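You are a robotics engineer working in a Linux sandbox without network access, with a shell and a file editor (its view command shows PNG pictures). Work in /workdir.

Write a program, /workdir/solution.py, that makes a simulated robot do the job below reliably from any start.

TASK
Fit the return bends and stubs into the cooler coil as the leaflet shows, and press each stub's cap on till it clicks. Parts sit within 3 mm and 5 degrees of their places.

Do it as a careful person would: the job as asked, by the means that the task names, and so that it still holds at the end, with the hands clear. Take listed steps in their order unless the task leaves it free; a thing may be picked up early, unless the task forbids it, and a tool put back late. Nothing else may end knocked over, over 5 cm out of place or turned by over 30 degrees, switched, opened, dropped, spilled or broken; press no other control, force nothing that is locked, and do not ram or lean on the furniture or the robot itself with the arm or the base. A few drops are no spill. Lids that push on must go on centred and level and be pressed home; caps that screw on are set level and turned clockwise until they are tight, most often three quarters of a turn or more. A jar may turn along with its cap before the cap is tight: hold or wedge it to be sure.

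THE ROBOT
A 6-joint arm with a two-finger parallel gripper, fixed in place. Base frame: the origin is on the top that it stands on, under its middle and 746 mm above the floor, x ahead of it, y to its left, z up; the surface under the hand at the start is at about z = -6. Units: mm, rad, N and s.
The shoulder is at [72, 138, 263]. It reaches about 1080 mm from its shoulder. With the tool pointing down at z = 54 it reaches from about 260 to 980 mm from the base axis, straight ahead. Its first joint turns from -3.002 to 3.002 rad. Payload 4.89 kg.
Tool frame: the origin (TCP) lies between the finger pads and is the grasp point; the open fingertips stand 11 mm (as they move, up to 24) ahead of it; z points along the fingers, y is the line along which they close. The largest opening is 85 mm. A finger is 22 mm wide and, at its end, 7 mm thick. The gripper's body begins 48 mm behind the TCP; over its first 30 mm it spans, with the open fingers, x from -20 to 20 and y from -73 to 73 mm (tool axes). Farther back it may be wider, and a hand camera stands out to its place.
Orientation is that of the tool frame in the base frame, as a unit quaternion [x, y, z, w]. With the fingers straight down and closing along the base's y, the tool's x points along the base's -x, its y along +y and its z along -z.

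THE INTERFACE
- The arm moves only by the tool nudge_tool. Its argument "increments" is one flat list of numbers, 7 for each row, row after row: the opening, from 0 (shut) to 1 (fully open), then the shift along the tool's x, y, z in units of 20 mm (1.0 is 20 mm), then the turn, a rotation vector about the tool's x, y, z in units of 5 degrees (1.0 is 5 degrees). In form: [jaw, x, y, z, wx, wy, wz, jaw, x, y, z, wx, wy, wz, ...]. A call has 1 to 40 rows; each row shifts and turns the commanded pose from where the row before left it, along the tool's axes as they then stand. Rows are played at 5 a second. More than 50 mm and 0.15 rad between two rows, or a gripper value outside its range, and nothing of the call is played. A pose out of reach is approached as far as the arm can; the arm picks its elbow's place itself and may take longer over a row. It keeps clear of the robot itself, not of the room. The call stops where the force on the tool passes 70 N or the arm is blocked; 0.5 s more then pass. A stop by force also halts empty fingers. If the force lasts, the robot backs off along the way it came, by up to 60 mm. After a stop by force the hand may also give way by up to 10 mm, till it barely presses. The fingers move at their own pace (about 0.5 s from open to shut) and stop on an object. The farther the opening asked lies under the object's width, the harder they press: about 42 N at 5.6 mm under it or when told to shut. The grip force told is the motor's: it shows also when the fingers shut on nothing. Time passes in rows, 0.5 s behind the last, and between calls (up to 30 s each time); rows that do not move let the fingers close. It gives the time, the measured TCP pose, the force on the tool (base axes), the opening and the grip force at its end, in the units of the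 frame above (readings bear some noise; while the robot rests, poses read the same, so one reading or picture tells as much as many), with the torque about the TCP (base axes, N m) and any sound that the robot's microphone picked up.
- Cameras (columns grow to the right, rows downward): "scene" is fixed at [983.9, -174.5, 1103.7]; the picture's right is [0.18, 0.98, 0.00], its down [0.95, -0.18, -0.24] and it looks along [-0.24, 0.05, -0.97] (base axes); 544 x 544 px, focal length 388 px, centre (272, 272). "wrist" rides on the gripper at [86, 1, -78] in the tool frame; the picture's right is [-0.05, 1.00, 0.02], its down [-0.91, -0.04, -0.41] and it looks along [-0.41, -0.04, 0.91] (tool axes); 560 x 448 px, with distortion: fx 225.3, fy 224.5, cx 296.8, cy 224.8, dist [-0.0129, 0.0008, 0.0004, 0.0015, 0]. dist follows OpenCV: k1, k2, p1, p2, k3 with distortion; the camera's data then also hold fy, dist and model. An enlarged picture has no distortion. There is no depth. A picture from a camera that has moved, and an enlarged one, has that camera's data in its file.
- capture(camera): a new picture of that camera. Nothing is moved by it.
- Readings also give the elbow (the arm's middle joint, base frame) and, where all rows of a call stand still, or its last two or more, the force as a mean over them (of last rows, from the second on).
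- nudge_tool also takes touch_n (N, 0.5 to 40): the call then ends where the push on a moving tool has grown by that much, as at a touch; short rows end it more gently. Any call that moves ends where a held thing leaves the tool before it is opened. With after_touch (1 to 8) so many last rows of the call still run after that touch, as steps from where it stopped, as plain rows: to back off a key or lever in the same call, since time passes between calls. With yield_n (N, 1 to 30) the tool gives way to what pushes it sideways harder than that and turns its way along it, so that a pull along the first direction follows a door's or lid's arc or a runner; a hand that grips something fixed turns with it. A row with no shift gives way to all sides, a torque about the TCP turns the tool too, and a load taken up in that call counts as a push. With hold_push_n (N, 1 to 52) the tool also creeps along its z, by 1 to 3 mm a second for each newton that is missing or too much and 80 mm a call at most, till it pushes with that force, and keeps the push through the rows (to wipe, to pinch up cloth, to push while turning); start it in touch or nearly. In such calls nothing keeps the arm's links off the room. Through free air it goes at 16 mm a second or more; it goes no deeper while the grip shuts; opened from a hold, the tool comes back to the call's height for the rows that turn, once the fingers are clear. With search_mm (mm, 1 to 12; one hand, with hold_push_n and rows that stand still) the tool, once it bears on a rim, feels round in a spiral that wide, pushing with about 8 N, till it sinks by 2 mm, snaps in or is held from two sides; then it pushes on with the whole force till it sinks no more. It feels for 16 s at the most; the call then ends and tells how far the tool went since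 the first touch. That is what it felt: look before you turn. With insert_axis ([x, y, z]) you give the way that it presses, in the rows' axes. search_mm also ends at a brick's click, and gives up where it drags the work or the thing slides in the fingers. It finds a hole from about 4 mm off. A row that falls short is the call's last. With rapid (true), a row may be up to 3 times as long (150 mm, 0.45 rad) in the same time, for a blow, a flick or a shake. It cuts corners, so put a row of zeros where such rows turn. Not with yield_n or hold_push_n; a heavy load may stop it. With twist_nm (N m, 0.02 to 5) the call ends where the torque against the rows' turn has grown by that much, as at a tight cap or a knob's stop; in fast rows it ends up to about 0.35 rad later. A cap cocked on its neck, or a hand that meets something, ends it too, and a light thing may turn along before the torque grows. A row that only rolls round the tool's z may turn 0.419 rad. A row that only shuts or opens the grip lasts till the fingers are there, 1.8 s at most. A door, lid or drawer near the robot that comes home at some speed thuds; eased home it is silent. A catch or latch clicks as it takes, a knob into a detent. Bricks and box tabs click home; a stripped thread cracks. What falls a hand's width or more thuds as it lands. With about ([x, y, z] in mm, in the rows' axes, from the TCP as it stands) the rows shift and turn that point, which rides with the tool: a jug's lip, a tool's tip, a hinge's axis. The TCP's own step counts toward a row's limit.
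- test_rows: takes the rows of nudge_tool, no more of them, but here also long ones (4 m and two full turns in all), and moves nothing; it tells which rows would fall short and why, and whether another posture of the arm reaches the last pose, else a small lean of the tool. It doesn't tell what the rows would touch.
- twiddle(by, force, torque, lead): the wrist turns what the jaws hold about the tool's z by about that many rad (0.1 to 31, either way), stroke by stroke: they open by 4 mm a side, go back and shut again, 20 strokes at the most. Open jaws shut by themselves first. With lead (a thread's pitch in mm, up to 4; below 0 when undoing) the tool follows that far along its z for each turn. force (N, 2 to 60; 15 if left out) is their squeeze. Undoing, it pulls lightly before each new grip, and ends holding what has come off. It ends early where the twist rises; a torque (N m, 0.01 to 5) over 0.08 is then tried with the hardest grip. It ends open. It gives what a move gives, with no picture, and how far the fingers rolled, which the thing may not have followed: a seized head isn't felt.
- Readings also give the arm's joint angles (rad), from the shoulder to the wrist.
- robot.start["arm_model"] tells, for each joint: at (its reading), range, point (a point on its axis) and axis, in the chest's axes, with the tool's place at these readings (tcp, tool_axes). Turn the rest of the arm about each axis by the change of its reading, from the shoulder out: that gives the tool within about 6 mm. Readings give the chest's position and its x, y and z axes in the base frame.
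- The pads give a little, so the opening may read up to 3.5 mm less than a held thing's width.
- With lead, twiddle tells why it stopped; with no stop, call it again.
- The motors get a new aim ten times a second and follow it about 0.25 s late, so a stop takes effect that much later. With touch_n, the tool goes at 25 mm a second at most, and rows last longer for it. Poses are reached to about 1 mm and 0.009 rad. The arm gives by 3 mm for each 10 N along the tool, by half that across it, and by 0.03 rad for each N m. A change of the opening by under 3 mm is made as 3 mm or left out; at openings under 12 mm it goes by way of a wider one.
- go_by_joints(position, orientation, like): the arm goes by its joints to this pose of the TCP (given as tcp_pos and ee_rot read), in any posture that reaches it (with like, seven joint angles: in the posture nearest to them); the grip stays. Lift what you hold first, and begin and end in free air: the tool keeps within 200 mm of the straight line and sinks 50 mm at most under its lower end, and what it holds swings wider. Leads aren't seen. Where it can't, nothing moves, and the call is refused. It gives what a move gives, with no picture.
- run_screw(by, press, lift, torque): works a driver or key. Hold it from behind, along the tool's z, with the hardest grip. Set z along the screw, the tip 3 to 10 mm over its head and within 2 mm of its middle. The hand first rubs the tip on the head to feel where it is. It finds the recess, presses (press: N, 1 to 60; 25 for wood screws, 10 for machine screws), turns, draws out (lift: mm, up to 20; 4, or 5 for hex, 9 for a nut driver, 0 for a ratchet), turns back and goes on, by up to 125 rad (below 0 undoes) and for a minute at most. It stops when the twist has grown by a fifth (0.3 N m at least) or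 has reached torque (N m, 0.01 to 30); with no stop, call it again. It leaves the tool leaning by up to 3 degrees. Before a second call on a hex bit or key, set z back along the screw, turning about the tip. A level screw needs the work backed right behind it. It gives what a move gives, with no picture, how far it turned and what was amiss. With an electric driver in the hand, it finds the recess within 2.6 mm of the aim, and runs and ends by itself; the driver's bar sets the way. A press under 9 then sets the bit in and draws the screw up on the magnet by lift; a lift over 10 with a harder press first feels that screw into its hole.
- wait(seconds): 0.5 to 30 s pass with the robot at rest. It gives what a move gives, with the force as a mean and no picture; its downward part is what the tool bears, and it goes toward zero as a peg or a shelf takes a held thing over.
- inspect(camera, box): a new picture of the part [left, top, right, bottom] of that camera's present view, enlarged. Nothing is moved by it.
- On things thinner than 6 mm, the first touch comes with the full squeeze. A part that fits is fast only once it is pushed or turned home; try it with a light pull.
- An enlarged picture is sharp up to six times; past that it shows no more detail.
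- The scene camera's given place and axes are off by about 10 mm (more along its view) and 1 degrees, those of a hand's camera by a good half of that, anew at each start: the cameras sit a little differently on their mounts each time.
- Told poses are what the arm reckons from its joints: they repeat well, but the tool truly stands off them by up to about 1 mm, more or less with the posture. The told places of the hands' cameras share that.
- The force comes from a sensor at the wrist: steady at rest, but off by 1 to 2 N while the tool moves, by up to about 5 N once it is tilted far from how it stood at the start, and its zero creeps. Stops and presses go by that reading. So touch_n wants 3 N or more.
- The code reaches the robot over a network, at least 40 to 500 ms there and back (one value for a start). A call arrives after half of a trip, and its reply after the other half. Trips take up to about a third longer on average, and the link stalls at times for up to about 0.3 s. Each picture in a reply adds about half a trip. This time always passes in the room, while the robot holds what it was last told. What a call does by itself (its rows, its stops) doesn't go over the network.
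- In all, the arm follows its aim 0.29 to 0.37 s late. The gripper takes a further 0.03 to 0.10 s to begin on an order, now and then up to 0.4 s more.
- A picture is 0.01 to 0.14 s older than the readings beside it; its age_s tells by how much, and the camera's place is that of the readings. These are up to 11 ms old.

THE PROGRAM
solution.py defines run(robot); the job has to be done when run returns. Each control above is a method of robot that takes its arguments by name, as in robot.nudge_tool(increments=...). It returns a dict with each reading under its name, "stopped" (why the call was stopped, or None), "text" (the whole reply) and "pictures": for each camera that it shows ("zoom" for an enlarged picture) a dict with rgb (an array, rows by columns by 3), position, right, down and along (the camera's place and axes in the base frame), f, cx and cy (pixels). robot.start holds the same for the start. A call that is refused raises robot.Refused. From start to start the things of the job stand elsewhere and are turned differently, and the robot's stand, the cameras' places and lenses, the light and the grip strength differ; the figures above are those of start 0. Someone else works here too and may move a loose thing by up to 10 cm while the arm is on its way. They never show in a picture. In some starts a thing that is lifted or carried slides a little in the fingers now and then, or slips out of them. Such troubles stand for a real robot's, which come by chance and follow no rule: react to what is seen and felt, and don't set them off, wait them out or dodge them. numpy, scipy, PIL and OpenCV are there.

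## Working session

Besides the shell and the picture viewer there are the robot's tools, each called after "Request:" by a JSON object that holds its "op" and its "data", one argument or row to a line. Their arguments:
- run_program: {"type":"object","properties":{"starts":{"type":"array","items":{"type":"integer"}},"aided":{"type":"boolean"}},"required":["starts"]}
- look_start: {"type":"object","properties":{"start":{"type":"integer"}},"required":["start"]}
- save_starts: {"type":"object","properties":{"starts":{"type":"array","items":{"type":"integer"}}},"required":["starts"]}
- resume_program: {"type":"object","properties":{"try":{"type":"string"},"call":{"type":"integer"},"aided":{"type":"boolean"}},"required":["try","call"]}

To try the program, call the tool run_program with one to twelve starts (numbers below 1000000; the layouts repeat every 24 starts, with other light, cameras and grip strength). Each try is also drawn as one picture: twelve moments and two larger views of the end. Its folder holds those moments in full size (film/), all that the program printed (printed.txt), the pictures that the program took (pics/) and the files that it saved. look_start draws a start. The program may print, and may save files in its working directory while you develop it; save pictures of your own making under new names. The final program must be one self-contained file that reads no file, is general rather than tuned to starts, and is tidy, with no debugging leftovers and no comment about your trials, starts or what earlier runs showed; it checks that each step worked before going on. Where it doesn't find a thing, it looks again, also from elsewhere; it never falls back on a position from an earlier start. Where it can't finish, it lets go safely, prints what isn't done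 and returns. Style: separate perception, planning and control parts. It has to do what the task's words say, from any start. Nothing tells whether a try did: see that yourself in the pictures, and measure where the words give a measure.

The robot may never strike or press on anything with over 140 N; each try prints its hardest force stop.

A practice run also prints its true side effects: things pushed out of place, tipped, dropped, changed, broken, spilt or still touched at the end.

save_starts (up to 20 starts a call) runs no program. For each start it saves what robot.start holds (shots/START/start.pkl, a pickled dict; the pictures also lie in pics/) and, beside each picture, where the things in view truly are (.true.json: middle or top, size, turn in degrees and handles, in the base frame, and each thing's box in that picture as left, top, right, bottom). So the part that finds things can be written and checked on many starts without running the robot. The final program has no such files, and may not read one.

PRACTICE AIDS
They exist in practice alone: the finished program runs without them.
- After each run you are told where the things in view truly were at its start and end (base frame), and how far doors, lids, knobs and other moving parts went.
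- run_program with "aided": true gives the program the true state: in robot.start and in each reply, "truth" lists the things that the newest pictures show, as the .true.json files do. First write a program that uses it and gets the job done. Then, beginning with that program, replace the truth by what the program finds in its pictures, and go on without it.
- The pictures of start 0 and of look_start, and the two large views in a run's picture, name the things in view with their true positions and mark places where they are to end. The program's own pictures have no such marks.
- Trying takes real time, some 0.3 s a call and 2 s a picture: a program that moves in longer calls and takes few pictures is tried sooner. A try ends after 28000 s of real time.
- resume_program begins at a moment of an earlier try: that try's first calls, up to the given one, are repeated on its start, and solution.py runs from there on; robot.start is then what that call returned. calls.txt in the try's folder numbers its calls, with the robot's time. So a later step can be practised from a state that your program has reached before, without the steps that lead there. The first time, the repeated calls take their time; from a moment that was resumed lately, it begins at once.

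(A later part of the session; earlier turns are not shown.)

```bash
cd /workdir; cat dev/src/40_arm.py
```

```text
# ======================================================================================
# Planning
# ======================================================================================

FULL_OPENING = 85.0
TOOL_DOWN = np.diag([-1.0, 1.0, -1.0])
ROBOT_STAND = [Box(np.eye(4), (-135, -217, 0), (161, 137, 102)), Box(np.eye(4), (-127, -209, 0), (-53, -135, 1200))]


def fingertip(opening):
    """How far the fingertips stand ahead of the TCP; they swing on a 57 mm link."""
    return np.sqrt(57.0 ** 2 - (opening / 2 - 6.3) ** 2) - 33.0


def gripper_boxes(opening, tool=np.eye(4)):
    """The two pads first, then the rest of the fingers and the gripper's body."""
    w, tip = opening / 2, fingertip(opening)
    fingers = [((-11, w, tip - 38), (11, w + 7, tip)),
               ((-8, w + 7, tip - 30), (8, w + 14, tip - 5)),
               ((-14, w + 3, tip - 42), (14, w + 21, tip - 30)),
               ((-19, w, -48), (19, min(w + 36, 73), tip - 42))]
    boxes = [Box(tool, np.multiply(low, (1, side, 1)), np.multiply(high, (1, side, 1)))
             for low, high in fingers for side in (1, -1)]
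    return boxes + [Box(tool, (-20, -73, -78), (20, 73, -48))]


def hand_boxes(opening):
    """The gripper with its housing and the camera, in the tool frame."""
    return gripper_boxes(opening) + [Box(np.eye(4), (-52, -60, -145), (45, 60, -78)),
                                     Box(np.eye(4), (45, -30, -125), (112, 30, -64))]


class Kinematics:
    """The arm in its elbow-up posture. Joints: base, shoulder, elbow and the three of the wrist."""

    JOINTS = [0, 1, 3, 4, 5, 6]
    SPIN_MARGIN = 0.08
    LEAST_ELBOW, MOST_ELBOW = 0.12, 2.57
    NEAREST_WRIST = 175.0
    LINKS = [Box(np.eye(4), low, high) for low, high in (
        ((-58, 67, -58), (58, 207, 75)), ((-58, 67, 75), (58, 207, 484)), ((-59, -58, -59), (59, 70, 432)),
        ((-60, 66, -40), (55, 174, 40)), ((-47, -41, -60), (41, 41, 100)))]

    def __init__(self, start):
        model = start["arm_model"]
        points = np.array(model["point"], float)
        self.range = np.array(model["range"])[self.JOINTS]
        self.shoulder = points[0] + start["chest position"]
        local = (points - points[0]) @ turn(2, model["at"][0])
        self.upper_side, self.fore_side, self.wrist_side = local[[1, 3, 5], 1]
        self.upper = norm((local[3] - local[1])[::2])
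        self.fore = norm((local[4] - local[3])[::2])
        to_tcp = np.array(model["tcp"]) - points[5]
        self.wrist = -to_tcp @ model["axis"][5]
        self.tool = to_tcp @ model["axis"][6]
        self.padding = 0.0
        self.span = np.sqrt(self.upper ** 2 + self.fore ** 2 + 2 * self.upper * self.fore * np.cos(self.LEAST_ELBOW))

    def _chain(self, q):
        base = turn(2, q[..., 0])
        side = base[..., 1]
        elbow = self.shoulder + (base @ turn(1, q[..., 1]))[..., 2] * self.upper
        wrist = elbow + (base @ turn(1, q[..., 1] + q[..., 2]))[..., 2] * self.fore
        pitched = base @ turn(1, q[..., 1] + q[..., 2] - q[..., 3])
        axes = pitched @ turn(0, np.pi / 2 - q[..., 4]) @ turn(2, -q[..., 5]) @ TOOL_DOWN
        knuckle = wrist + side * self.wrist_side + pitched[..., 0] * self.wrist
        return side, elbow, wrist, pitched[..., 0], knuckle, axes

    def forward(self, q):
        *_, knuckle, axes = self._chain(q)
        return make_pose(axes, knuckle + axes[..., 2] * self.tool)

    def aim(self, place, direction, spin):
        """Joints that put the TCP at a place with the fingers along a direction, and whether they do.

        A place that is too far is drawn in toward the base at its own height.
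        """
        knuckle = place - self.tool * direction - self.shoulder
        radius = np.maximum(norm(knuckle[..., :2]), self.wrist_side + 1)
        base = np.arctan2(knuckle[..., 1], knuckle[..., 0]) - np.arcsin(self.wrist_side / radius)
        d = np.einsum("...i,...ij->...j", direction, turn(2, base))
        pitch = np.arctan2(-d[..., 0], -d[..., 2])
        out = np.sqrt(radius ** 2 - self.wrist_side ** 2) - self.wrist * np.cos(pitch)
        up = np.clip(knuckle[..., 2] + self.wrist * np.sin(pitch), -self.span, self.span)
        fits = (np.hypot(out, up) <= self.span) & (out > self.NEAREST_WRIST) & (np.abs(d[..., 1]) < 0.82)
        out = np.minimum(out, np.sqrt(self.span ** 2 - up ** 2))
        cosine = (out ** 2 + up ** 2 - self.upper ** 2 - self.fore ** 2) / (2 * self.upper * self.fore)
        elbow = np.arccos(np.clip(cosine, -1, 1))
        lift = np.arctan2(out, up) - np.arctan2(self.fore * np.sin(elbow), self.upper + self.fore * np.cos(elbow))
        q = np.stack([base, lift, elbow, lift + elbow - pitch, np.pi / 2 - np.arcsin(d[..., 1]), spin + 0 * base], -1)
        fits &= elbow < self.MOST_ELBOW
        return q, fits & np.all((q > self.range[:, 0] + 0.02) & (q < self.range[:, 1] - 0.02), -1)

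    def solve(self, pose):
        q, fits = self.aim(pose[..., :3, 3], pose[..., :3, 2], 0.0)
        x = np.einsum("...i,...ij->...j", pose[..., :3, 0], self.forward(q)[..., :3, :3])
        q[..., 5] = np.arctan2(x[..., 1], x[..., 0])
        return q, fits & (np.abs(q[..., 5]) < self.range[5, 1] - self.SPIN_MARGIN)

    def links(self, q):
        """Frames and boxes of the shoulder, the upper arm, the forearm and the wrist's two links."""
        _, elbow, wrist, ahead, knuckle, axes = self._chain(q)
        upper, fore, pitched = turn(2, q[:, 0]) @ turn(1, np.cumsum(q[:, 1:4] * [1, 1, -1], 1).T)
        frames = [(upper, self.shoulder), (upper, self.shoulder), (fore, elbow), (pitched, wrist),
                  (np.stack([ahead, np.cross(axes[..., 2], ahead), axes[..., 2]], -1), knuckle)]
        return [(make_pose(*frame), box) for frame, box in zip(frames, self.LINKS)]

    def own_gap(self, q):
        """For each row of joints, the least gap between hand and wrist on one side, base and upper arm on the other."""
        side, elbow, wrist, ahead, knuckle, axes = self._chain(q)
        root, tool = self.shoulder + 0 * side, self.forward(q)
        inner = [(root * [1, 1, 0], root, 78.0), (root, root + side * (self.upper_side + 8), 61.0),
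                 (root + side * self.upper_side, elbow + side * self.upper_side, 55.0)]
        outer = [(at(tool, (80, 0, -90)), 48.0), (at(tool, (0, 0, -70)), 75.0), (at(tool, (0, 0, 0)), 35.0)]
        outer += [(joint, 44.0) for joint in (wrist - side * 20, knuckle - ahead * (self.wrist + 20),
                                              knuckle - axes[..., 2] * 20, knuckle + axes[..., 2] * 100)]
        gaps = []
        for (a, b, radius), (middle, size) in itertools.product(inner, outer):
            share = np.clip(np.sum((middle - a) * (b - a), -1) / np.sum((b - a) ** 2, -1), 0, 1)
            gaps.append(norm(middle - a - share[:, None] * (b - a)) - radius - size)
        return np.min(gaps, 0)


def box_gaps(frames, box, balls):
    """For each frame, the least gap between a box in that frame and some balls; 60 at most."""
    corners = to_base(frames, box.corners())
    balls = balls[np.all((balls[:, :3] > corners.min((0, 1)) - 45) & (balls[:, :3] < corners.max((0, 1)) + 45), 1)]
    to_box, balls = inverse(frames @ box.pose).astype(np.float32), balls.astype(np.float32)
    out = [np.abs(to_box[:, k, :3] @ balls[:, :3].T + to_box[:, k, 3:]) - float(box.half[k]) for k in range(3)]
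    inside = np.minimum(functools.reduce(np.maximum, out), 0)
    return (np.sqrt(sum(np.maximum(d, 0) ** 2 for d in out)) + inside - balls[:, 3]).min(1, initial=60.0)


class Room:
    """What the robot has to keep clear of: the bench, boxes, and balls (x, y, z, radius).

    With a heading, the first joint has to stay near that angle.
    """

    def __init__(self, kinematics, bench, boxes=(), balls=(), heading=None):
        self.kinematics, self.bench, self.heading = kinematics, bench, heading
        self.boxes, self.balls = list(boxes), joined(balls)
        self.tree = cKDTree(self.balls[:, :3])
        self.spikes = joined([self.balls, *(make_balls(box.edge_points(12.0), 0) for box in self.boxes)])
        self.spike_tree = cKDTree(self.spikes[:, :3])

    def distance(self, points, bench=True, balls=True):
        d = points[..., 2] - self.bench if bench else np.full(points.shape[:-1], 1e3)
        for box in self.boxes:
            d = np.minimum(d, box.distance(points))
        if balls and len(self.balls):
            gap, index = self.tree.query(points, distance_upper_bound=120)
            d = np.minimum(d, gap - self.balls[index % len(self.balls), 3])
        return d

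    def arm_gap(self, q):
        """For each row of joints, the least gap between the links and the room or each other.

        The shoulder keeps to one circle and needs little room, so its gap counts for more.
        """
        gaps = [self.kinematics.own_gap(q)] + ([] if self.heading is None else [36 - 200 * np.abs(q[:, 0] - self.heading)])
        for index, (frames, box) in enumerate(self.kinematics.links(q)):
            corner_gaps = self.distance(to_base(frames, box.corners()), bench=index > 1, balls=False)
            gap = np.minimum(corner_gaps.min(1), box_gaps(frames, box, self.spikes))
            gaps.append(gap - self.kinematics.padding if index else np.maximum(gap, 5 * gap))
        return np.min(gaps, 0)

    def hand_gap(self, tools, opening):
        """For each tool pose, the least gap between the hand and the things on the bench."""
        gaps = np.full(len(tools), 60.0)
        for box in hand_boxes(opening):
            gaps = np.minimum(gaps, self.distance(to_base(tools, box.corners()), False, False).min(1))
            if len(self.spikes):
                poses = tools @ box.pose
                near = cKDTree(poses[:, :3, 3]).sparse_distance_matrix(
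                    self.spike_tree, norm(box.half) + 36, output_type="ndarray")
                i, spikes = near["i"], self.spikes[near["j"]]
                local = np.einsum("ni,nij->nj", spikes[:, :3] - poses[i, :3, 3], poses[i, :3, :3])
                np.minimum.at(gaps, i, box_distance(local, box.half) - spikes[:, 3])
        return gaps

    def hand_height(self, tools, opening):
        """For each tool pose, how high the hand's lowest corner is over the bench."""
        corners = np.vstack([box.corners() for box in hand_boxes(opening)])
        return to_base(tools, corners)[..., 2].min(1) - self.bench

    def gap(self, q, opening, load=None):
        """The least gap of arm, hand and load (balls in the tool frame) for each row of joints."""
        tools = self.kinematics.forward(q)
        gaps = [self.arm_gap(q), self.hand_gap(tools, opening), self.hand_height(tools, opening)]
        if load is not None:
            gaps.append((self.distance(to_base(tools, load[:, :3])) - load[:, 3]).min(1))
        return np.min(gaps, 0)


def raised_joints(heading, lean=-0.15):
    return np.array([heading, lean, 1.35 - lean, 1.35, np.pi / 2, 0.0])


def joint_line(kinematics, first, last, step=12.0):
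    """Joints along the TCP's straight way between two (place, direction, spin)."""
    count = max(norm(np.subtract(last[0], first[0])) / step, angle_between(first[1], last[1]) / 0.04,
                abs(last[2] - first[2]) / 0.04)
    places, directions, spins = (np.linspace(a, b, int(count) + 2) for a, b in zip(first, last))
    outward = places[:, :2] - kinematics.shoulder[:2]
    least = min(norm(outward[0]), norm(outward[-1]), 380.0)
    places[:, :2] += unit(outward) * np.maximum(least - norm(outward), 0)[:, None]
    return kinematics.aim(places, unit(directions), spins)[0]


class Trip:
    """A move between two rows of joints. Its ways keep a margin, which may shrink toward cramped ends."""

    def __init__(self, room, start, goal, opening, load=None):
        self.room, self.kinematics, self.opening, self.load = room, room.kinematics, opening, load
        self.end_joints = ends = np.array([start, goal])
        self.ends = [(pose[:3, 3], pose[:3, 2], q[5]) for pose, q in zip(self.kinematics.forward(ends), ends)]
        self.end_gaps = room.gap(ends, opening, load)

    def _joints(self, route):
        return np.vstack([joint_line(self.kinematics, u, v) for u, v in zip(route, route[1:])])

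    def _margins(self, path, margin):
        places = self.kinematics.forward(path)[:, :3, 3]
        near_ends = [gap - 2 + 0.1 * norm(places - end[0]) for gap, end in zip(self.end_gaps, self.ends)]
        return np.minimum(margin, np.min(near_ends, 0))

    def _clear(self, path, margin):
        return self.room.gap(path, self.opening, self.load) >= self._margins(path, margin)

    def way(self, risk=None):
        """Joints of a clear way, or None; with risk(places), of a low one if there is one."""
        path = self._low_way(risk) if risk else None
        for find, margin in ((self._plain_way, 22), (self._plain_way, 12), (self._round_way, 18),
                             (self._plain_way, 5), (self._round_way, 6)):
            if path is None:
                if risk or margin != 22: DBG("way", find.__name__, margin)
                path = find(margin)
        return path

    def _plain_way(self, margin):
        """The lowest way up, across and down."""
        a, b = self.ends
        top = max(a[0][2], b[0][2])
        routes = [[a, b]] if norm(a[0] - b[0]) < 220 else []
        for height in [top] + [h for h in (110, 160, 210, 260, 320, 380, 450, 520) if h > top]:
            routes.append([a, ([*a[0][:2], height], *a[1:]), ([*b[0][:2], height], *b[1:]), b])
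        return next((path for path in map(self._joints, routes) if self._clear(path, margin).all()), None)

    def _advance(self, first, last, margin):
        """The clear stretch of the joints' straight way, and whether that is all of it."""
        path = np.linspace(first, last, int(np.abs(last - first) @ (50, 50, 35, 20, 15, 10)) + 2)[1:]
        poses = self.kinematics.forward(path)
        again, fits = self.kinematics.aim(poses[:, :3, 3], poses[:, :3, 2], path[:, 5])
        to_ends = norm(path[:, None] - self.end_joints).min(1)
        good = self._clear(path, margin) & ((fits & (norm(again - path) < 0.01)) | (to_ends < 0.15))
        good &= poses[:, 2, 3] > min(120, self.ends[0][0][2], self.ends[1][0][2]) - 5
        return path[np.cumprod(good) > 0], good.all()

    def _round_way(self, margin):
        """A way round what is in between, from two trees of clear stretches that grow out of the ends till they meet."""
        generator = np.random.default_rng(0)
        low, high = self.end_joints.min(0), self.end_joints.max(0)
        trees = [[q[None]] for q in self.end_joints]
        for count in range(500):
            target = generator.uniform([low[0], -0.3, 0.7, -0.6, 1.1, low[5]], [high[0], 0.9, 2.4, 0.6, 2.0, high[5]])
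            target[3] += target[1] + target[2]
            target += generator.random() * (self.end_joints[count % 2] - target)
            for tree in trees[::1 - 2 * (count % 2)]:
                branch = min(tree, key=lambda branch: norm((branch[-1] - target) * (3, 3, 2, 1, 1, 0.5)))
                stretch, met = self._advance(branch[-1], target, margin)
                if not len(stretch):
                    break
                tree.append(np.vstack([branch, stretch]))
                target = stretch[-1]
            if met:
                return self._shortened(np.vstack([trees[0][-1], trees[1][-1][::-1]]), margin, generator)
        return None

    def _shortened(self, path, margin, generator):
        for _ in range(40):
            i, j = np.sort(generator.integers(len(path), size=2))
            stretch, whole = self._advance(path[i], path[j], margin)
            if whole:
                path = np.vstack([path[:i + 1], stretch, path[j + 1:]])
        return path

    def _attitudes(self, spots):
        """The tool's direction and spin over some spots, by how far along the trip they lie."""
        a, b = self.ends
        gone, left = norm(spots - a[0][:2]), norm(spots - b[0][:2])
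        shares = ramp(gone / (gone + left + 1e-6), 0.1, 0.85)
        return unit(a[1] + np.outer(shares, b[1] - a[1])), a[2] + shares * (b[2] - a[2])

    def _lowest(self, spots):
        """The TCP's lowest clear height over some spots; inf where there is none."""
        directions, spins = self._attitudes(spots)
        heights, clear = np.full(len(spots), self.room.bench + 25), np.zeros(len(spots), bool)
        while len(left := np.flatnonzero(~clear & (heights < 330))):
            q, fits = self.kinematics.aim(np.column_stack([spots, heights])[left], directions[left], spins[left])
            lack = self._margins(q, 14.0) - self.room.gap(q, self.opening, self.load)
            clear[left] = fits & (lack <= 0)
            heights[left] += np.where(clear[left], 0, np.maximum(lack + 6, np.where(fits, 0, 40)))
        return np.where(clear, heights, np.inf)

    def _low_way(self, risk):
        """The way that hugs what lies under it and has the least sum of risk."""
        a, b = self.ends
        ends = np.array([a[0][:2], b[0][:2]])
        spots = ends.mean(0) + level_grid(*[np.arange(-600, 601, 36)] * 2, 0).reshape(-1, 3)[:, :2]
        spots = np.vstack([ends, spots[norm(spots[:, None] - ends).sum(1) < norm(ends[0] - ends[1]) + 260]])
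        heights = np.concatenate([[a[0][2], b[0][2]], self._lowest(spots[2:])])
        places = np.column_stack([spots, heights])[np.isfinite(heights)]
        i, j = cKDTree(places[:, :2]).query_pairs(55, output_type="ndarray").T
        risks = risk(places)
        graph = csr_matrix(((risks[i] + risks[j]) * norm(places[i] - places[j]), (i, j)), (len(places),) * 2)
        onward = dijkstra(graph, False, 1, return_predecessors=True)[1]
        if onward[0] < 0 or norm(ends[0] - ends[1]) < 60:
            return None
        chain = [0]
        while chain[-1] != 1:
            chain.append(onward[chain[-1]])
        spots = np.vstack([np.linspace(places[u, :2], places[v, :2], 4)[1:] for u, v in zip(chain, chain[1:])])
        spots = np.vstack([ends[0], ndimage.gaussian_filter1d(spots, 1.5, 0, mode="nearest"), ends[1]])
        heights = self._lowest(spots)
        heights[[0, -1]] = a[0][2], b[0][2]
        if not np.isfinite(heights).all():
            return None
        heights = ndimage.minimum_filter1d(ndimage.maximum_filter1d(heights, 9), 7)
        path = self._joints([a, *zip(np.column_stack([spots, heights]), *self._attitudes(spots)), b])
        return path if self._clear(path, 5).all() else None


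def fall_risk(scene, places):
    """How bad a fall from these places would be: the bench ends close before the coil; coil and racks are cramped."""
    local = to_local(scene.coil.pose, places)
    scatter = 30 + 0.6 * (places[:, 2] - scene.coil.bench)
    over_coil = ramp(box_distance(local[:, :2], (127, 105)), 45, 0)
    over_rack = ramp(cKDTree(scene.ground.cells[scene.ground.rack, :2]).query(places[:, :2])[0], 45, 10)
    return 0.06 + np.exp(-(local[:, 1] + 150) / scatter) + (0.12 + 0.04 * len(scene.seated)) * over_coil + 0.08 * over_rack


def tool_axes(direction, yaw):
    """Tool axes with the fingers along a direction, leant there from straight down at a yaw."""
    direction, yaw = np.broadcast_arrays(direction, np.asarray(yaw)[..., None])
    lean = unit(np.cross(-UP, direction)) * angle_between(-UP, direction)[..., None]
    return from_rotvec(lean.reshape(-1, 3)).reshape(lean.shape + (3,)) @ turn(2, yaw[..., 0]) @ TOOL_DOWN


def cone(leans, count):
    """Directions that lean from straight down by the given angles, all round."""
    return np.vstack([circle(np.sin(lean), count if np.sin(lean) > 1e-6 else 1) - np.cos(lean) * UP for lean in leans])


def plan_viewpoint(room, camera, joints, opening, target, radius, eyes, costs, spin=None):
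    """Tool poses, the best first, from which the hand camera sees a ball about a target from one of some eyes.

    camera is the camera's place in the tool frame. The ball is kept in the part of the
    picture that the fingers leave free; upright poses near the present joints are preferred.
    """
    kinematics = room.kinematics
    slack = np.clip(0.5 - radius / norm(target - eyes).min(), 0, 0.25)
    bearings = unit([(np.tan(x - 0.13), np.tan(y), 1) for x in np.unique([-slack, slack])
                     for y in (-0.2 - slack, 0, 0.2 + slack)])
    facing = np.swapaxes(TOOL_DOWN @ tool_axes(bearings @ TOOL_DOWN, 0.0), -1, -2)
    yaws = np.arange(16) * np.pi / 8
    axes = tool_axes(unit(target - eyes)[:, None], yaws[None])[:, :, None] @ facing
    poses = make_pose(axes, eyes[:, None, None] - axes @ camera).reshape(-1, 4, 4)
    q, fits = kinematics.solve(poses)
    cost = np.repeat(costs, len(yaws) * len(bearings))
    cost += angle_between(poses[:, :3, 2], -UP) + norm(poses[:, :3, 3] - kinematics.forward(joints)[:3, 3]) / 600
    cost += 0.3 * np.abs(q[:, 5] - joints[5]) if spin is None else 2.0 * np.abs(q[:, 5] - spin)
    fits &= (q[:, 2] > 0.4) & (poses[:, 2, 2] < -0.5)
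    if room.heading is not None:
        fits &= np.abs(q[:, 0] - room.heading) < 0.08
    order = np.flatnonzero(fits)[np.argsort(cost[fits])]
    for first in range(0, len(order), 200):
        batch = order[first:first + 200]
        batch = batch[room.arm_gap(q[batch]) > 14]
        if len(batch):
            clear = np.minimum(room.hand_gap(poses[batch], opening), room.hand_height(poses[batch], opening)) > 24
            yield from poses[batch[clear][:2]]
```

```bash
cd /workdir; cat dev/src/50_grasp.py
```

```text
Transfer = collections.namedtuple("Transfer", "pick cost")

JAW_PLAY = 12.0
APPROACH = 45.0
LIFT = 24.0
GRASP_DIRECTIONS = cone(np.radians([0, 8, 16, 24, 31, 38, 45, 52, 60]), 24)


def backed(tools, distance):
    return shifted(tools, -distance * tools[..., :3, 2])


def grasp_candidates(part, slant_cost):
    """Tool poses whose pads close across the part's centre line, and what speaks against each.

    slant_cost counts against pads that do not lie flat on a bend's faces.
    """
    shape, axes = part.shape, part.pose[:3, :3]
    directions = np.vstack([GRASP_DIRECTIONS, -axes[:, 2]])
    last = len(shape.line) - 1
    spots = range(last + 1) if shape.is_cap else np.linspace(0, last, 13 if shape.span else 9).round().astype(int)[1:-1]
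    bites = (6.0, 9.0, 3.0, 0.0) if shape.is_cap else (15.0, 9.0, 5.0, -1.5)
    poses, costs = [], []
    for spot in spots:
        crossing = np.cross(directions, axes @ shape.tangents[spot])
        slanted = norm(crossing) > 0.1
        z, y = np.tile(directions[slanted], (2, 1)), unit(np.vstack([crossing[slanted], -crossing[slanted]]))
        if shape.span:
            cost = slant_cost * np.arccos(np.minimum(np.abs(y @ axes[:, 1]), 1)) + 2.5 * abs(spot / last - 0.5)
        else:
            z, y = np.vstack([z, np.tile(-axes[:, 2], (24, 1))]), np.vstack([y, circle(1.0, 24) @ axes.T])
            cost = 0.5 * abs(spot / last - 0.5) if shape.is_cap else 0.5 * (1 - spot / last)
        for rank, bite in enumerate(bites):
            place = at(part.pose, shape.line[spot]) - z * (fingertip(2 * shape.radius) - bite)
            poses.append(make_pose(np.stack([np.cross(y, z), y, z], -1), place))
            costs.append(cost + 0.15 * rank + 0.5 * angle_between(z, -UP))
    return np.vstack(poses), np.concatenate(costs)


def between_pads(shape, points):
    """Whether points (in the tool frame) lie between pads that are about to take a part."""
    return np.all(np.abs(points - [0, 0, fingertip(2 * shape.radius) - 19]) < [11, shape.radius + JAW_PLAY, 19], -1)


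def gripped_range(part, tools):
    """From where to where the part fills the gap between the pads."""
    skin = to_base(inverse(tools) @ part.pose, part.shape.skin)
    across = np.where(between_pads(part.shape, skin), skin[..., 1], 0)
    return across.min(-1), across.max(-1)


def centred_grips(part, tools):
    """The tool poses centred on what lies between the pads, and whether the grip is sound."""
    shape = part.shape
    thickness = 2 * shape.radius
    in_hand = inverse(tools) @ part.pose
    low, high = gripped_range(part, tools)
    sound = (high - low < thickness + 2.5) & (between_pads(shape, to_base(in_hand, shape.line)).sum(1) >= 4)
    middles = to_base(in_hand, shape.balls[:, :3])
    for box in gripper_boxes(thickness)[2:] + hand_boxes(thickness + JAW_PLAY):
        sound &= box.distance(middles).min(1) > shape.radius + 1.5
    return shifted(tools, tools[:, :3, 1] * (low + high)[:, None] / 2), sound


def squared_up(shape, in_hand, share=1.0):
    """Poses in the tool frame after the pads have turned a bend flat against them, or a share of that way."""
    if not shape.span:
        return in_hand
    line = to_base(in_hand, shape.line)
    weights = np.exp(-(norm(line - [0, 0, 5]) / 12) ** 2)[..., None]
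    pivots = (weights * line).sum(-2) / weights.sum(-2)
    normals = in_hand[..., :3, 1] * np.where(in_hand[..., 1:2, 1] < 0, -1, 1)
    angles = share * angle_between(normals, [0, 1, 0])
    turns = make_pose(from_rotvec(unit(np.cross(normals, [0, 1, 0])) * angles[..., None]), pivots * [1, 0, 1])
    return turns @ shifted(in_hand, -pivots)


def crampedness(room, tools, opening):
    """What it costs to bring the hand to these poses and away again; infinite where it can't be done."""
    costs = np.zeros(len(tools))
    for poses in (tools, backed(tools, APPROACH / 2), backed(tools, APPROACH), shifted(tools, LIFT * UP)):
        joints, fits = room.kinematics.solve(poses)
        costs[~fits] = np.inf
        for gap_of, least, ample in ((lambda k: room.hand_height(poses[k], opening), 1.2, 2.0),
                                     (lambda k: room.arm_gap(joints[k]), 3.0, 25.0),
                                     (lambda k: room.hand_gap(poses[k], opening), 1.5, 10.0)):
            left = np.flatnonzero(np.isfinite(costs))
            if len(left):
                gaps = gap_of(left)
                costs[left] = np.maximum(costs[left], np.where(gaps < least, np.inf, np.maximum(1 - gaps / ample, 0) ** 2))
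    return costs


def plan_transfer(room, part, goals, goal_costs=0.0, slant_cost=0.6, failed=()):
    """The best grasp for bringing a part to one of some poses, unlike those that have failed; or None."""
    kinematics = room.kinematics
    picks, costs = grasp_candidates(part, slant_cost)
    joints, fits = kinematics.solve(picks)
    costs += 0.03 * np.abs(joints[:, 5]) + np.maximum(0.45 - joints[:, 2], 0)
    for pick in failed:
        costs += ramp(norm(picks[:, :3, 3] - pick[:3, 3]), 30, 5) * ramp(np.abs(picks[:, :3, 1] @ pick[:3, 1]), 0.6, 1)
    order = np.flatnonzero(fits)[np.argsort(costs[fits])]
    opening = 2 * part.shape.radius + JAW_PLAY
    best = None
    for first in range(0, len(order), 150):
        batch = order[first:first + 150]
        bound = best.cost if best else np.inf
        if costs[batch[0]] > bound - 0.05:
            break
        tools, sound = centred_grips(part, picks[batch])
        taking = np.full(len(batch), np.inf)
        taking[sound] = costs[batch[sound]] + crampedness(room, tools[sound], opening)
        in_hand = inverse(tools) @ part.pose
        places = goals[:, None] @ inverse(squared_up(part.shape, in_hand, np.abs(in_hand[:, 1, 1]) > 0.8))
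        totals = taking + np.reshape(goal_costs, (-1, 1)) + 0.5 * angle_between(places[..., :3, 2], -UP)
        g, k = np.nonzero((totals < bound) & (places[..., 2, 2] < -0.45))
        place_joints, reached = kinematics.solve(places[g, k])
        totals = totals[g, k] + 0.03 * np.abs(place_joints[:, 5])
        tried = np.flatnonzero(reached)[np.argsort(totals[reached])[:300]]
        g, k = g[tried], k[tried]
        totals = totals[tried] + crampedness(room, places[g, k], opening)
        if len(totals) and totals.min() < bound:
            best = Transfer(tools[k[totals.argmin()]], totals.min())
    return best


def plan_placing(room, held, goals, goal_costs=0.0):
    """The best of some poses to bring a held part to, or None."""
    tools = goals @ inverse(held.pose)
    costs = goal_costs + 0.5 * angle_between(tools[:, :3, 2], -UP) + 0.03 * np.abs(room.kinematics.solve(tools)[0][:, 5])
    costs += crampedness(room, tools, 2 * held.shape.radius + JAW_PLAY)
    return goals[costs.argmin()] if np.isfinite(costs).any() else None


def equal_poses(shape, pose):
    """The poses in which a part looks as it does in this one."""
    count = 2 if shape.span else 24
    return pose @ make_pose(turn(2, np.arange(count) * 2 * np.pi / count), np.zeros(3))


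def plan_seats(coil, kit, links, long_stub_first):
    """Every part at its place, grouped by the leaflet's steps: long bends, short bends, stubs, caps."""
    floors = coil.sockets - Coil.SEAT_DEPTH * coil.scale * UP
    long_bends, short_bends, stubs, caps = steps = [], [], [], []
    for a, b in floors[np.array(links)]:
        pose = make_pose(turn(2, np.arctan2(*(b - a)[1::-1])), (a + b) / 2)
        if norm(b - a) > 1.2 * kit.short_bend.span:
            long_bends.append(Part(kit.long_bend, pose))
        else:
            short_bends.append(Part(kit.short_bend, pose))
    tubes = (kit.long_stub, kit.short_stub) if long_stub_first else (kit.short_stub, kit.long_stub)
    for floor, stub, cap in zip(floors[[Coil.INLET, Coil.OUTLET]], tubes, (kit.red_cap, kit.blue_cap)):
        stubs.append(Part(stub, make_pose(np.eye(3), floor)))
        caps.append(Part(cap, make_pose(np.eye(3), floor + (stub.height - Coil.SEAT_DEPTH * coil.scale) * UP)))
    return steps


def free_space(scene, part):
    """For each cell of the bench, how much room a part would have round it there."""
    ground = scene.ground
    own = cKDTree(part.balls()[:, :2]).query(ground.cells[:, :2])[0] < 16
    space = np.minimum(cKDTree(ground.cells[~ground.bare & ~own]).query(ground.cells)[0] + 10,
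                       scene.room(part).distance(ground.cells + 45 * UP, bench=False))
    return space * (ground.bare & (to_local(scene.coil.pose, ground.cells)[:, 1] < 430))


def plan_rest_poses(scene, part, roll=0.0):
    """Poses on bare bench within easy reach at which a part can be set down for a new grip, and their costs.

    roll is 0 for standing, pi / 2 for lying and pi for upside down.
    """
    cells, shape, space = scene.ground.cells, part.shape, free_space(scene, part)
    lying = np.sin(roll) > 0.5
    reach = norm((cells - scene.kinematics.shoulder)[:, :2])
    costs = np.maximum(110 - space, 0) / 80 + np.maximum(np.abs(reach - 590) - 170, 0) / 150 + norm(cells - part.middle) / 2000
    costs[space < 32 + max(shape.span, lying * shape.height) / 2] = np.inf
    free = np.flatnonzero(np.isfinite(costs))
    if len(free):
        joints = scene.kinematics.aim(cells[free] + 60 * UP, np.tile(-UP, (len(free), 1)), 0.0)[0]
        costs[free] += 2 * ramp(scene.room(part).arm_gap(joints), 40, 10)
    spots, spot_costs = [], []
    while len(spots) < 7 and np.isfinite(costs.min()):
        spots.append(cells[costs.argmin()])
        spot_costs.append(costs.min())
        costs[norm(cells - spots[-1]) < 90] = np.inf
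    attitudes = turn(0, roll) @ turn(2, np.arange(0, 2 * np.pi, np.pi if shape.span else np.pi / 4) if lying else [0])
    axes = (turn(2, np.arange(16) * np.pi / 8)[:, None] @ attitudes).reshape(-1, 3, 3)
    middle = shape.radius * UP if lying else shape.middle
    poses = make_pose(axes, np.reshape(spots, (-1, 1, 3)) + middle - axes @ shape.middle)
    return poses.reshape(-1, 4, 4), np.repeat(spot_costs, len(axes))


def plan_lifting(scene, part, *without):
    """A grasp that only gets a part out of where it lies, as little deep in a rack as can be; or None."""
    plans = [plan_transfer(scene.room(part, *without, rack_height=Ground.RACK_HEIGHT - depth), part, part.pose[None],
                           depth / 8, 0.0, scene.failures(part)) for depth in (0, 5, 10, 16)]
    return min(filter(None, plans), key=lambda plan: plan.cost, default=None)


def plan_move(scene, part, goals):
    """A grasp (or None), and whether it brings the part to one of the goals rather than to a better place on the bench."""
    room, failed = scene.room(part), scene.failures(part)
    direct = staged = None
    if len(failed) < 2:
        direct = plan_transfer(room, part, goals, slant_cost=3.0, failed=failed) if len(goals) else None
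        if not direct or direct.cost > 1.3:
            roll = np.pi / 2 * (part.tilt > 2.2)
            staged = plan_transfer(room, part, *plan_rest_poses(scene, part, roll), failed=failed)
    DBG("plan", part.shape.name, part.middle.astype(int), *[p and "%.1f/%d" % (p.cost, np.degrees(angle_between(p.pick[:3, 2], -UP))) for p in (direct, staged)])
    if direct and not (staged and staged.cost < direct.cost + 0.3):
        return direct, True
    return staged or plan_lifting(scene, part), False


def plan_clearing(scene, part):
    """The parts, loose or fitted, that have to be taken away before a part can be grasped."""
    caps = [seat for seat in scene.seated if seat.shape.is_cap]
    movable = [other for other in (*scene.parts, *scene.seated.values()) if other is not part
               and norm(other.middle - part.middle) < 130 and not any(map(other.overlaps, caps))]
    if not movable or not plan_lifting(scene, part, *movable):
        return []
    for other in sorted(movable, key=lambda other: -norm(other.middle - part.middle)):
        rest = [one for one in movable if one is not other]
        if plan_transfer(scene.room(part, *rest, rack_height=2), part, part.pose[None]):
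            movable = rest
    return movable


def would_be_boxed_in(scene, part, seats):
    """Whether a part beside the coil can be taken now, but no longer once some seats are filled."""
    later = copy.copy(scene)
    later.seated = {seat: seat for seat in seats if seat.shape is not part.shape}
    return scene.coil_gap(part) < 70 and not plan_lifting(later, part) and plan_lifting(scene, part)


def plan_touch(room, point, most_lean, shift=np.zeros(3)):
    """A pose that puts the shut fingertips on a point from above and leaves room for a shift, or None."""
    axes = tool_axes(cone(np.linspace(0, most_lean, 5), 8)[:, None], np.arange(16)[None] * np.pi / 8).reshape(-1, 3, 3)
    lowest = np.clip(-35 * axes[:, 2], (-9, -5, fingertip(0.0)), (9, 5, fingertip(0.0)))
    tools = make_pose(axes, point - np.einsum("nij,nj->ni", axes, lowest))
    costs = 5 * angle_between(axes[..., 2], -UP) + 0.05 * np.abs(room.kinematics.solve(tools)[0][:, 5])
    costs += np.max([crampedness(room, shifted(tools, share * shift), 0.0) for share in np.linspace(0, 1, 5)], 0)
    return tools[costs.argmin()] if np.isfinite(costs.min()) else None


def plan_drag(scene, part):
    """A touch on a part's top, and a level shift that slides it into the open; or None. A lying stub goes lengthwise."""
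    balls, bench = part.balls(), scene.coil.bench
    room = scene.room(part, rack_height=-2 if part.foot > bench + 3 else Ground.RACK_HEIGHT)
    rolls = part.shape.is_stub and abs(part.pose[2, 2]) < 0.5
    ways = np.outer([1, -1], unit(part.pose[:3, 2] * [1, 1, 0])) if rolls else circle(1.0, 16)
    shifts = np.vstack([ways * length for length in range(30, 241, 30)])
    gaps = np.min([room.distance(balls[:, :3] + share * shifts[:, None], bench=False) for share in np.linspace(0, 1, 16)], (0, 2))
    space = free_space(scene, part)[cKDTree(scene.ground.cells).query(part.middle + shifts)[1]]
    good = (space > 25) & (gaps > min(room.distance(balls[:, :3], bench=False).min(), part.shape.radius) - 4)
    top = balls[np.argmax(balls[:, 2] - 0.1 * norm(balls[:, :3] - part.middle)), :3] + part.shape.radius * UP
    for shift in shifts[good][np.argsort((norm(shifts) / 4 - np.minimum(space, 70))[good])][:8]:
        tool = plan_touch(room, top, 0.8, shift)
        if tool is not None:
            return tool, shift
    return None


Hold = collections.namedtuple("Hold", "tool grips")

EASEL_OPENING = 50.0
EASEL_RUN_UP = 25.0
EASEL_LIFT = 22.0


def plan_easel_grip(scene, easel, goal):
    """A hold on an easel's top edge by which it can be carried straight to a goal, or None."""
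    kinematics = scene.kinematics
    options = np.array(list(itertools.product((0, -0.05, 0.05, -0.1, 0.1), np.radians(np.arange(-45, 46, 15)), (0, np.pi))))
    axes = easel.sheet[:3, :3] @ turn(2, options[:, 1]) @ turn(0, np.pi / 2) @ turn(2, options[:, 2])
    grips = make_pose(axes, easel.top_edge(options[:, 0]) - easel.sheet[:3, :3] @ [0, 7, 2])
    joints, fits = kinematics.solve(grips)
    costs = 6 * np.abs(options[:, 0]) + 0.4 * np.abs(options[:, 1]) + 0.05 * np.abs(joints[:, 5])
    room = scene.room(easel)
    for change in easel_way(easel, goal, 5):
        on_way, reached = kinematics.solve(change @ grips)
        fits &= reached & (np.abs(on_way[:, 5] - joints[:, 5]) < 2) & (room.gap(on_way, EASEL_OPENING) > 5)
    for end in (easel, goal):
        alone = Room(kinematics, room.bench, end.boxes())
        for distance in (0, APPROACH + 15):
            at_end, reached = kinematics.solve(backed(end.pose @ inverse(easel.pose) @ grips, distance))
            gaps = alone.arm_gap(at_end)
            fits &= reached & (gaps > -4)
            costs += np.maximum(15 - gaps, 0) / 30
    return Hold(grips[fits][costs[fits].argmin()], True) if fits.any() else None


def plan_easel_push(scene, easel, goal):
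    """A hold beside an easel from which the shut fingertips push it along its length toward a goal, or None."""
    shift = goal.middle - easel.middle
    side = -np.sign(shift @ easel.pose[:3, 0])
    z = np.repeat(cone(np.radians([15, 30, 45]), 12), 2, 0)
    x = unit(np.cross(easel.pose[:3, 0], z)) * np.resize([1, -1], len(z))[:, None]
    tip = easel.on_sheet(np.array([[side * (0.5 + EASEL_RUN_UP / easel.width), 0.38, 0]]))
    tools = backed(make_pose(np.stack([x, np.cross(z, x), z], -1), tip), fingertip(0.0))
    costs = crampedness(scene.room(), tools, 0.0) + 0.05 * np.abs(scene.kinematics.solve(tools)[0][:, 5])
    costs += crampedness(scene.room(easel), shifted(tools, shift), 0.0) + 0.5 * angle_between(z, -UP)
    return Hold(tools[costs.argmin()], False) if np.isfinite(costs.min()) else None


def easel_way(easel, goal, count):
    """Even steps from an easel's place to a goal, as changes of pose."""
    change = goal.values - easel.values
    change[3] = wrap(change[3])
    return [Leaflet(*easel.values + share * change).pose @ inverse(easel.pose) for share in np.linspace(0, 1, count)]


def plan_easel_shift(scene, easel, postures):
    """The nearest place on bare bench at which an easel leaves room for some rows of joints, and a hold for it."""
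    kinematics, ground, room = scene.kinematics, scene.ground, scene.room(easel)
    shade = Box(easel.pose, (-easel.width / 2, 0, -9), (easel.width / 2, Leaflet.DEPTH * easel.width + 25, 9))
    taken = ground.cells[~ground.bare & (shade.distance(ground.cells) > 28) & (norm(ground.cells - easel.middle) < 700)]
    frame = np.vstack([box.edge_points(20.0) for box in easel.boxes()[:2]])
    rim = make_balls(thinned(easel.board().edge_points(8.0), 12.0), 0)
    body = kinematics.links(postures) + [(kinematics.forward(postures), box) for box in hand_boxes(30.0)[-3:]]
    shifts = np.array(list(itertools.product(range(-300, 301, 20), range(-100, 221, 20), range(-48, 49, 8))), float)
    shifts = shifts[np.argsort(norm(shifts * [1, 1, 3]))]
    slides = shifts[~shifts[:, 1:].any(1)]
    for plan_hold, margin, (x, y, degrees) in itertools.chain(itertools.product([plan_easel_grip], (24, 12), shifts),
                                                              itertools.product([plan_easel_push], (24, 12), slides)):
        axes = turn(2, np.radians(degrees))
        change = make_pose(axes, easel.middle - axes @ easel.middle + easel.pose[:3, :3] @ [x, y, 0])
        goal = easel.moved(change)
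        if any(box_gaps(*link, moved_balls(change, rim)).min() < margin for link in body) or goal.boxes()[1].distance(taken).min() < 6:
            continue
        gaps = [room.distance(to_base(step, frame), bench=False).min() for step in easel_way(easel, goal, 7)]
        if min(gaps) >= min(10, gaps[0] - 1):
            hold = plan_hold(scene, easel, goal)
            if hold:
                return goal, hold
    return None
```

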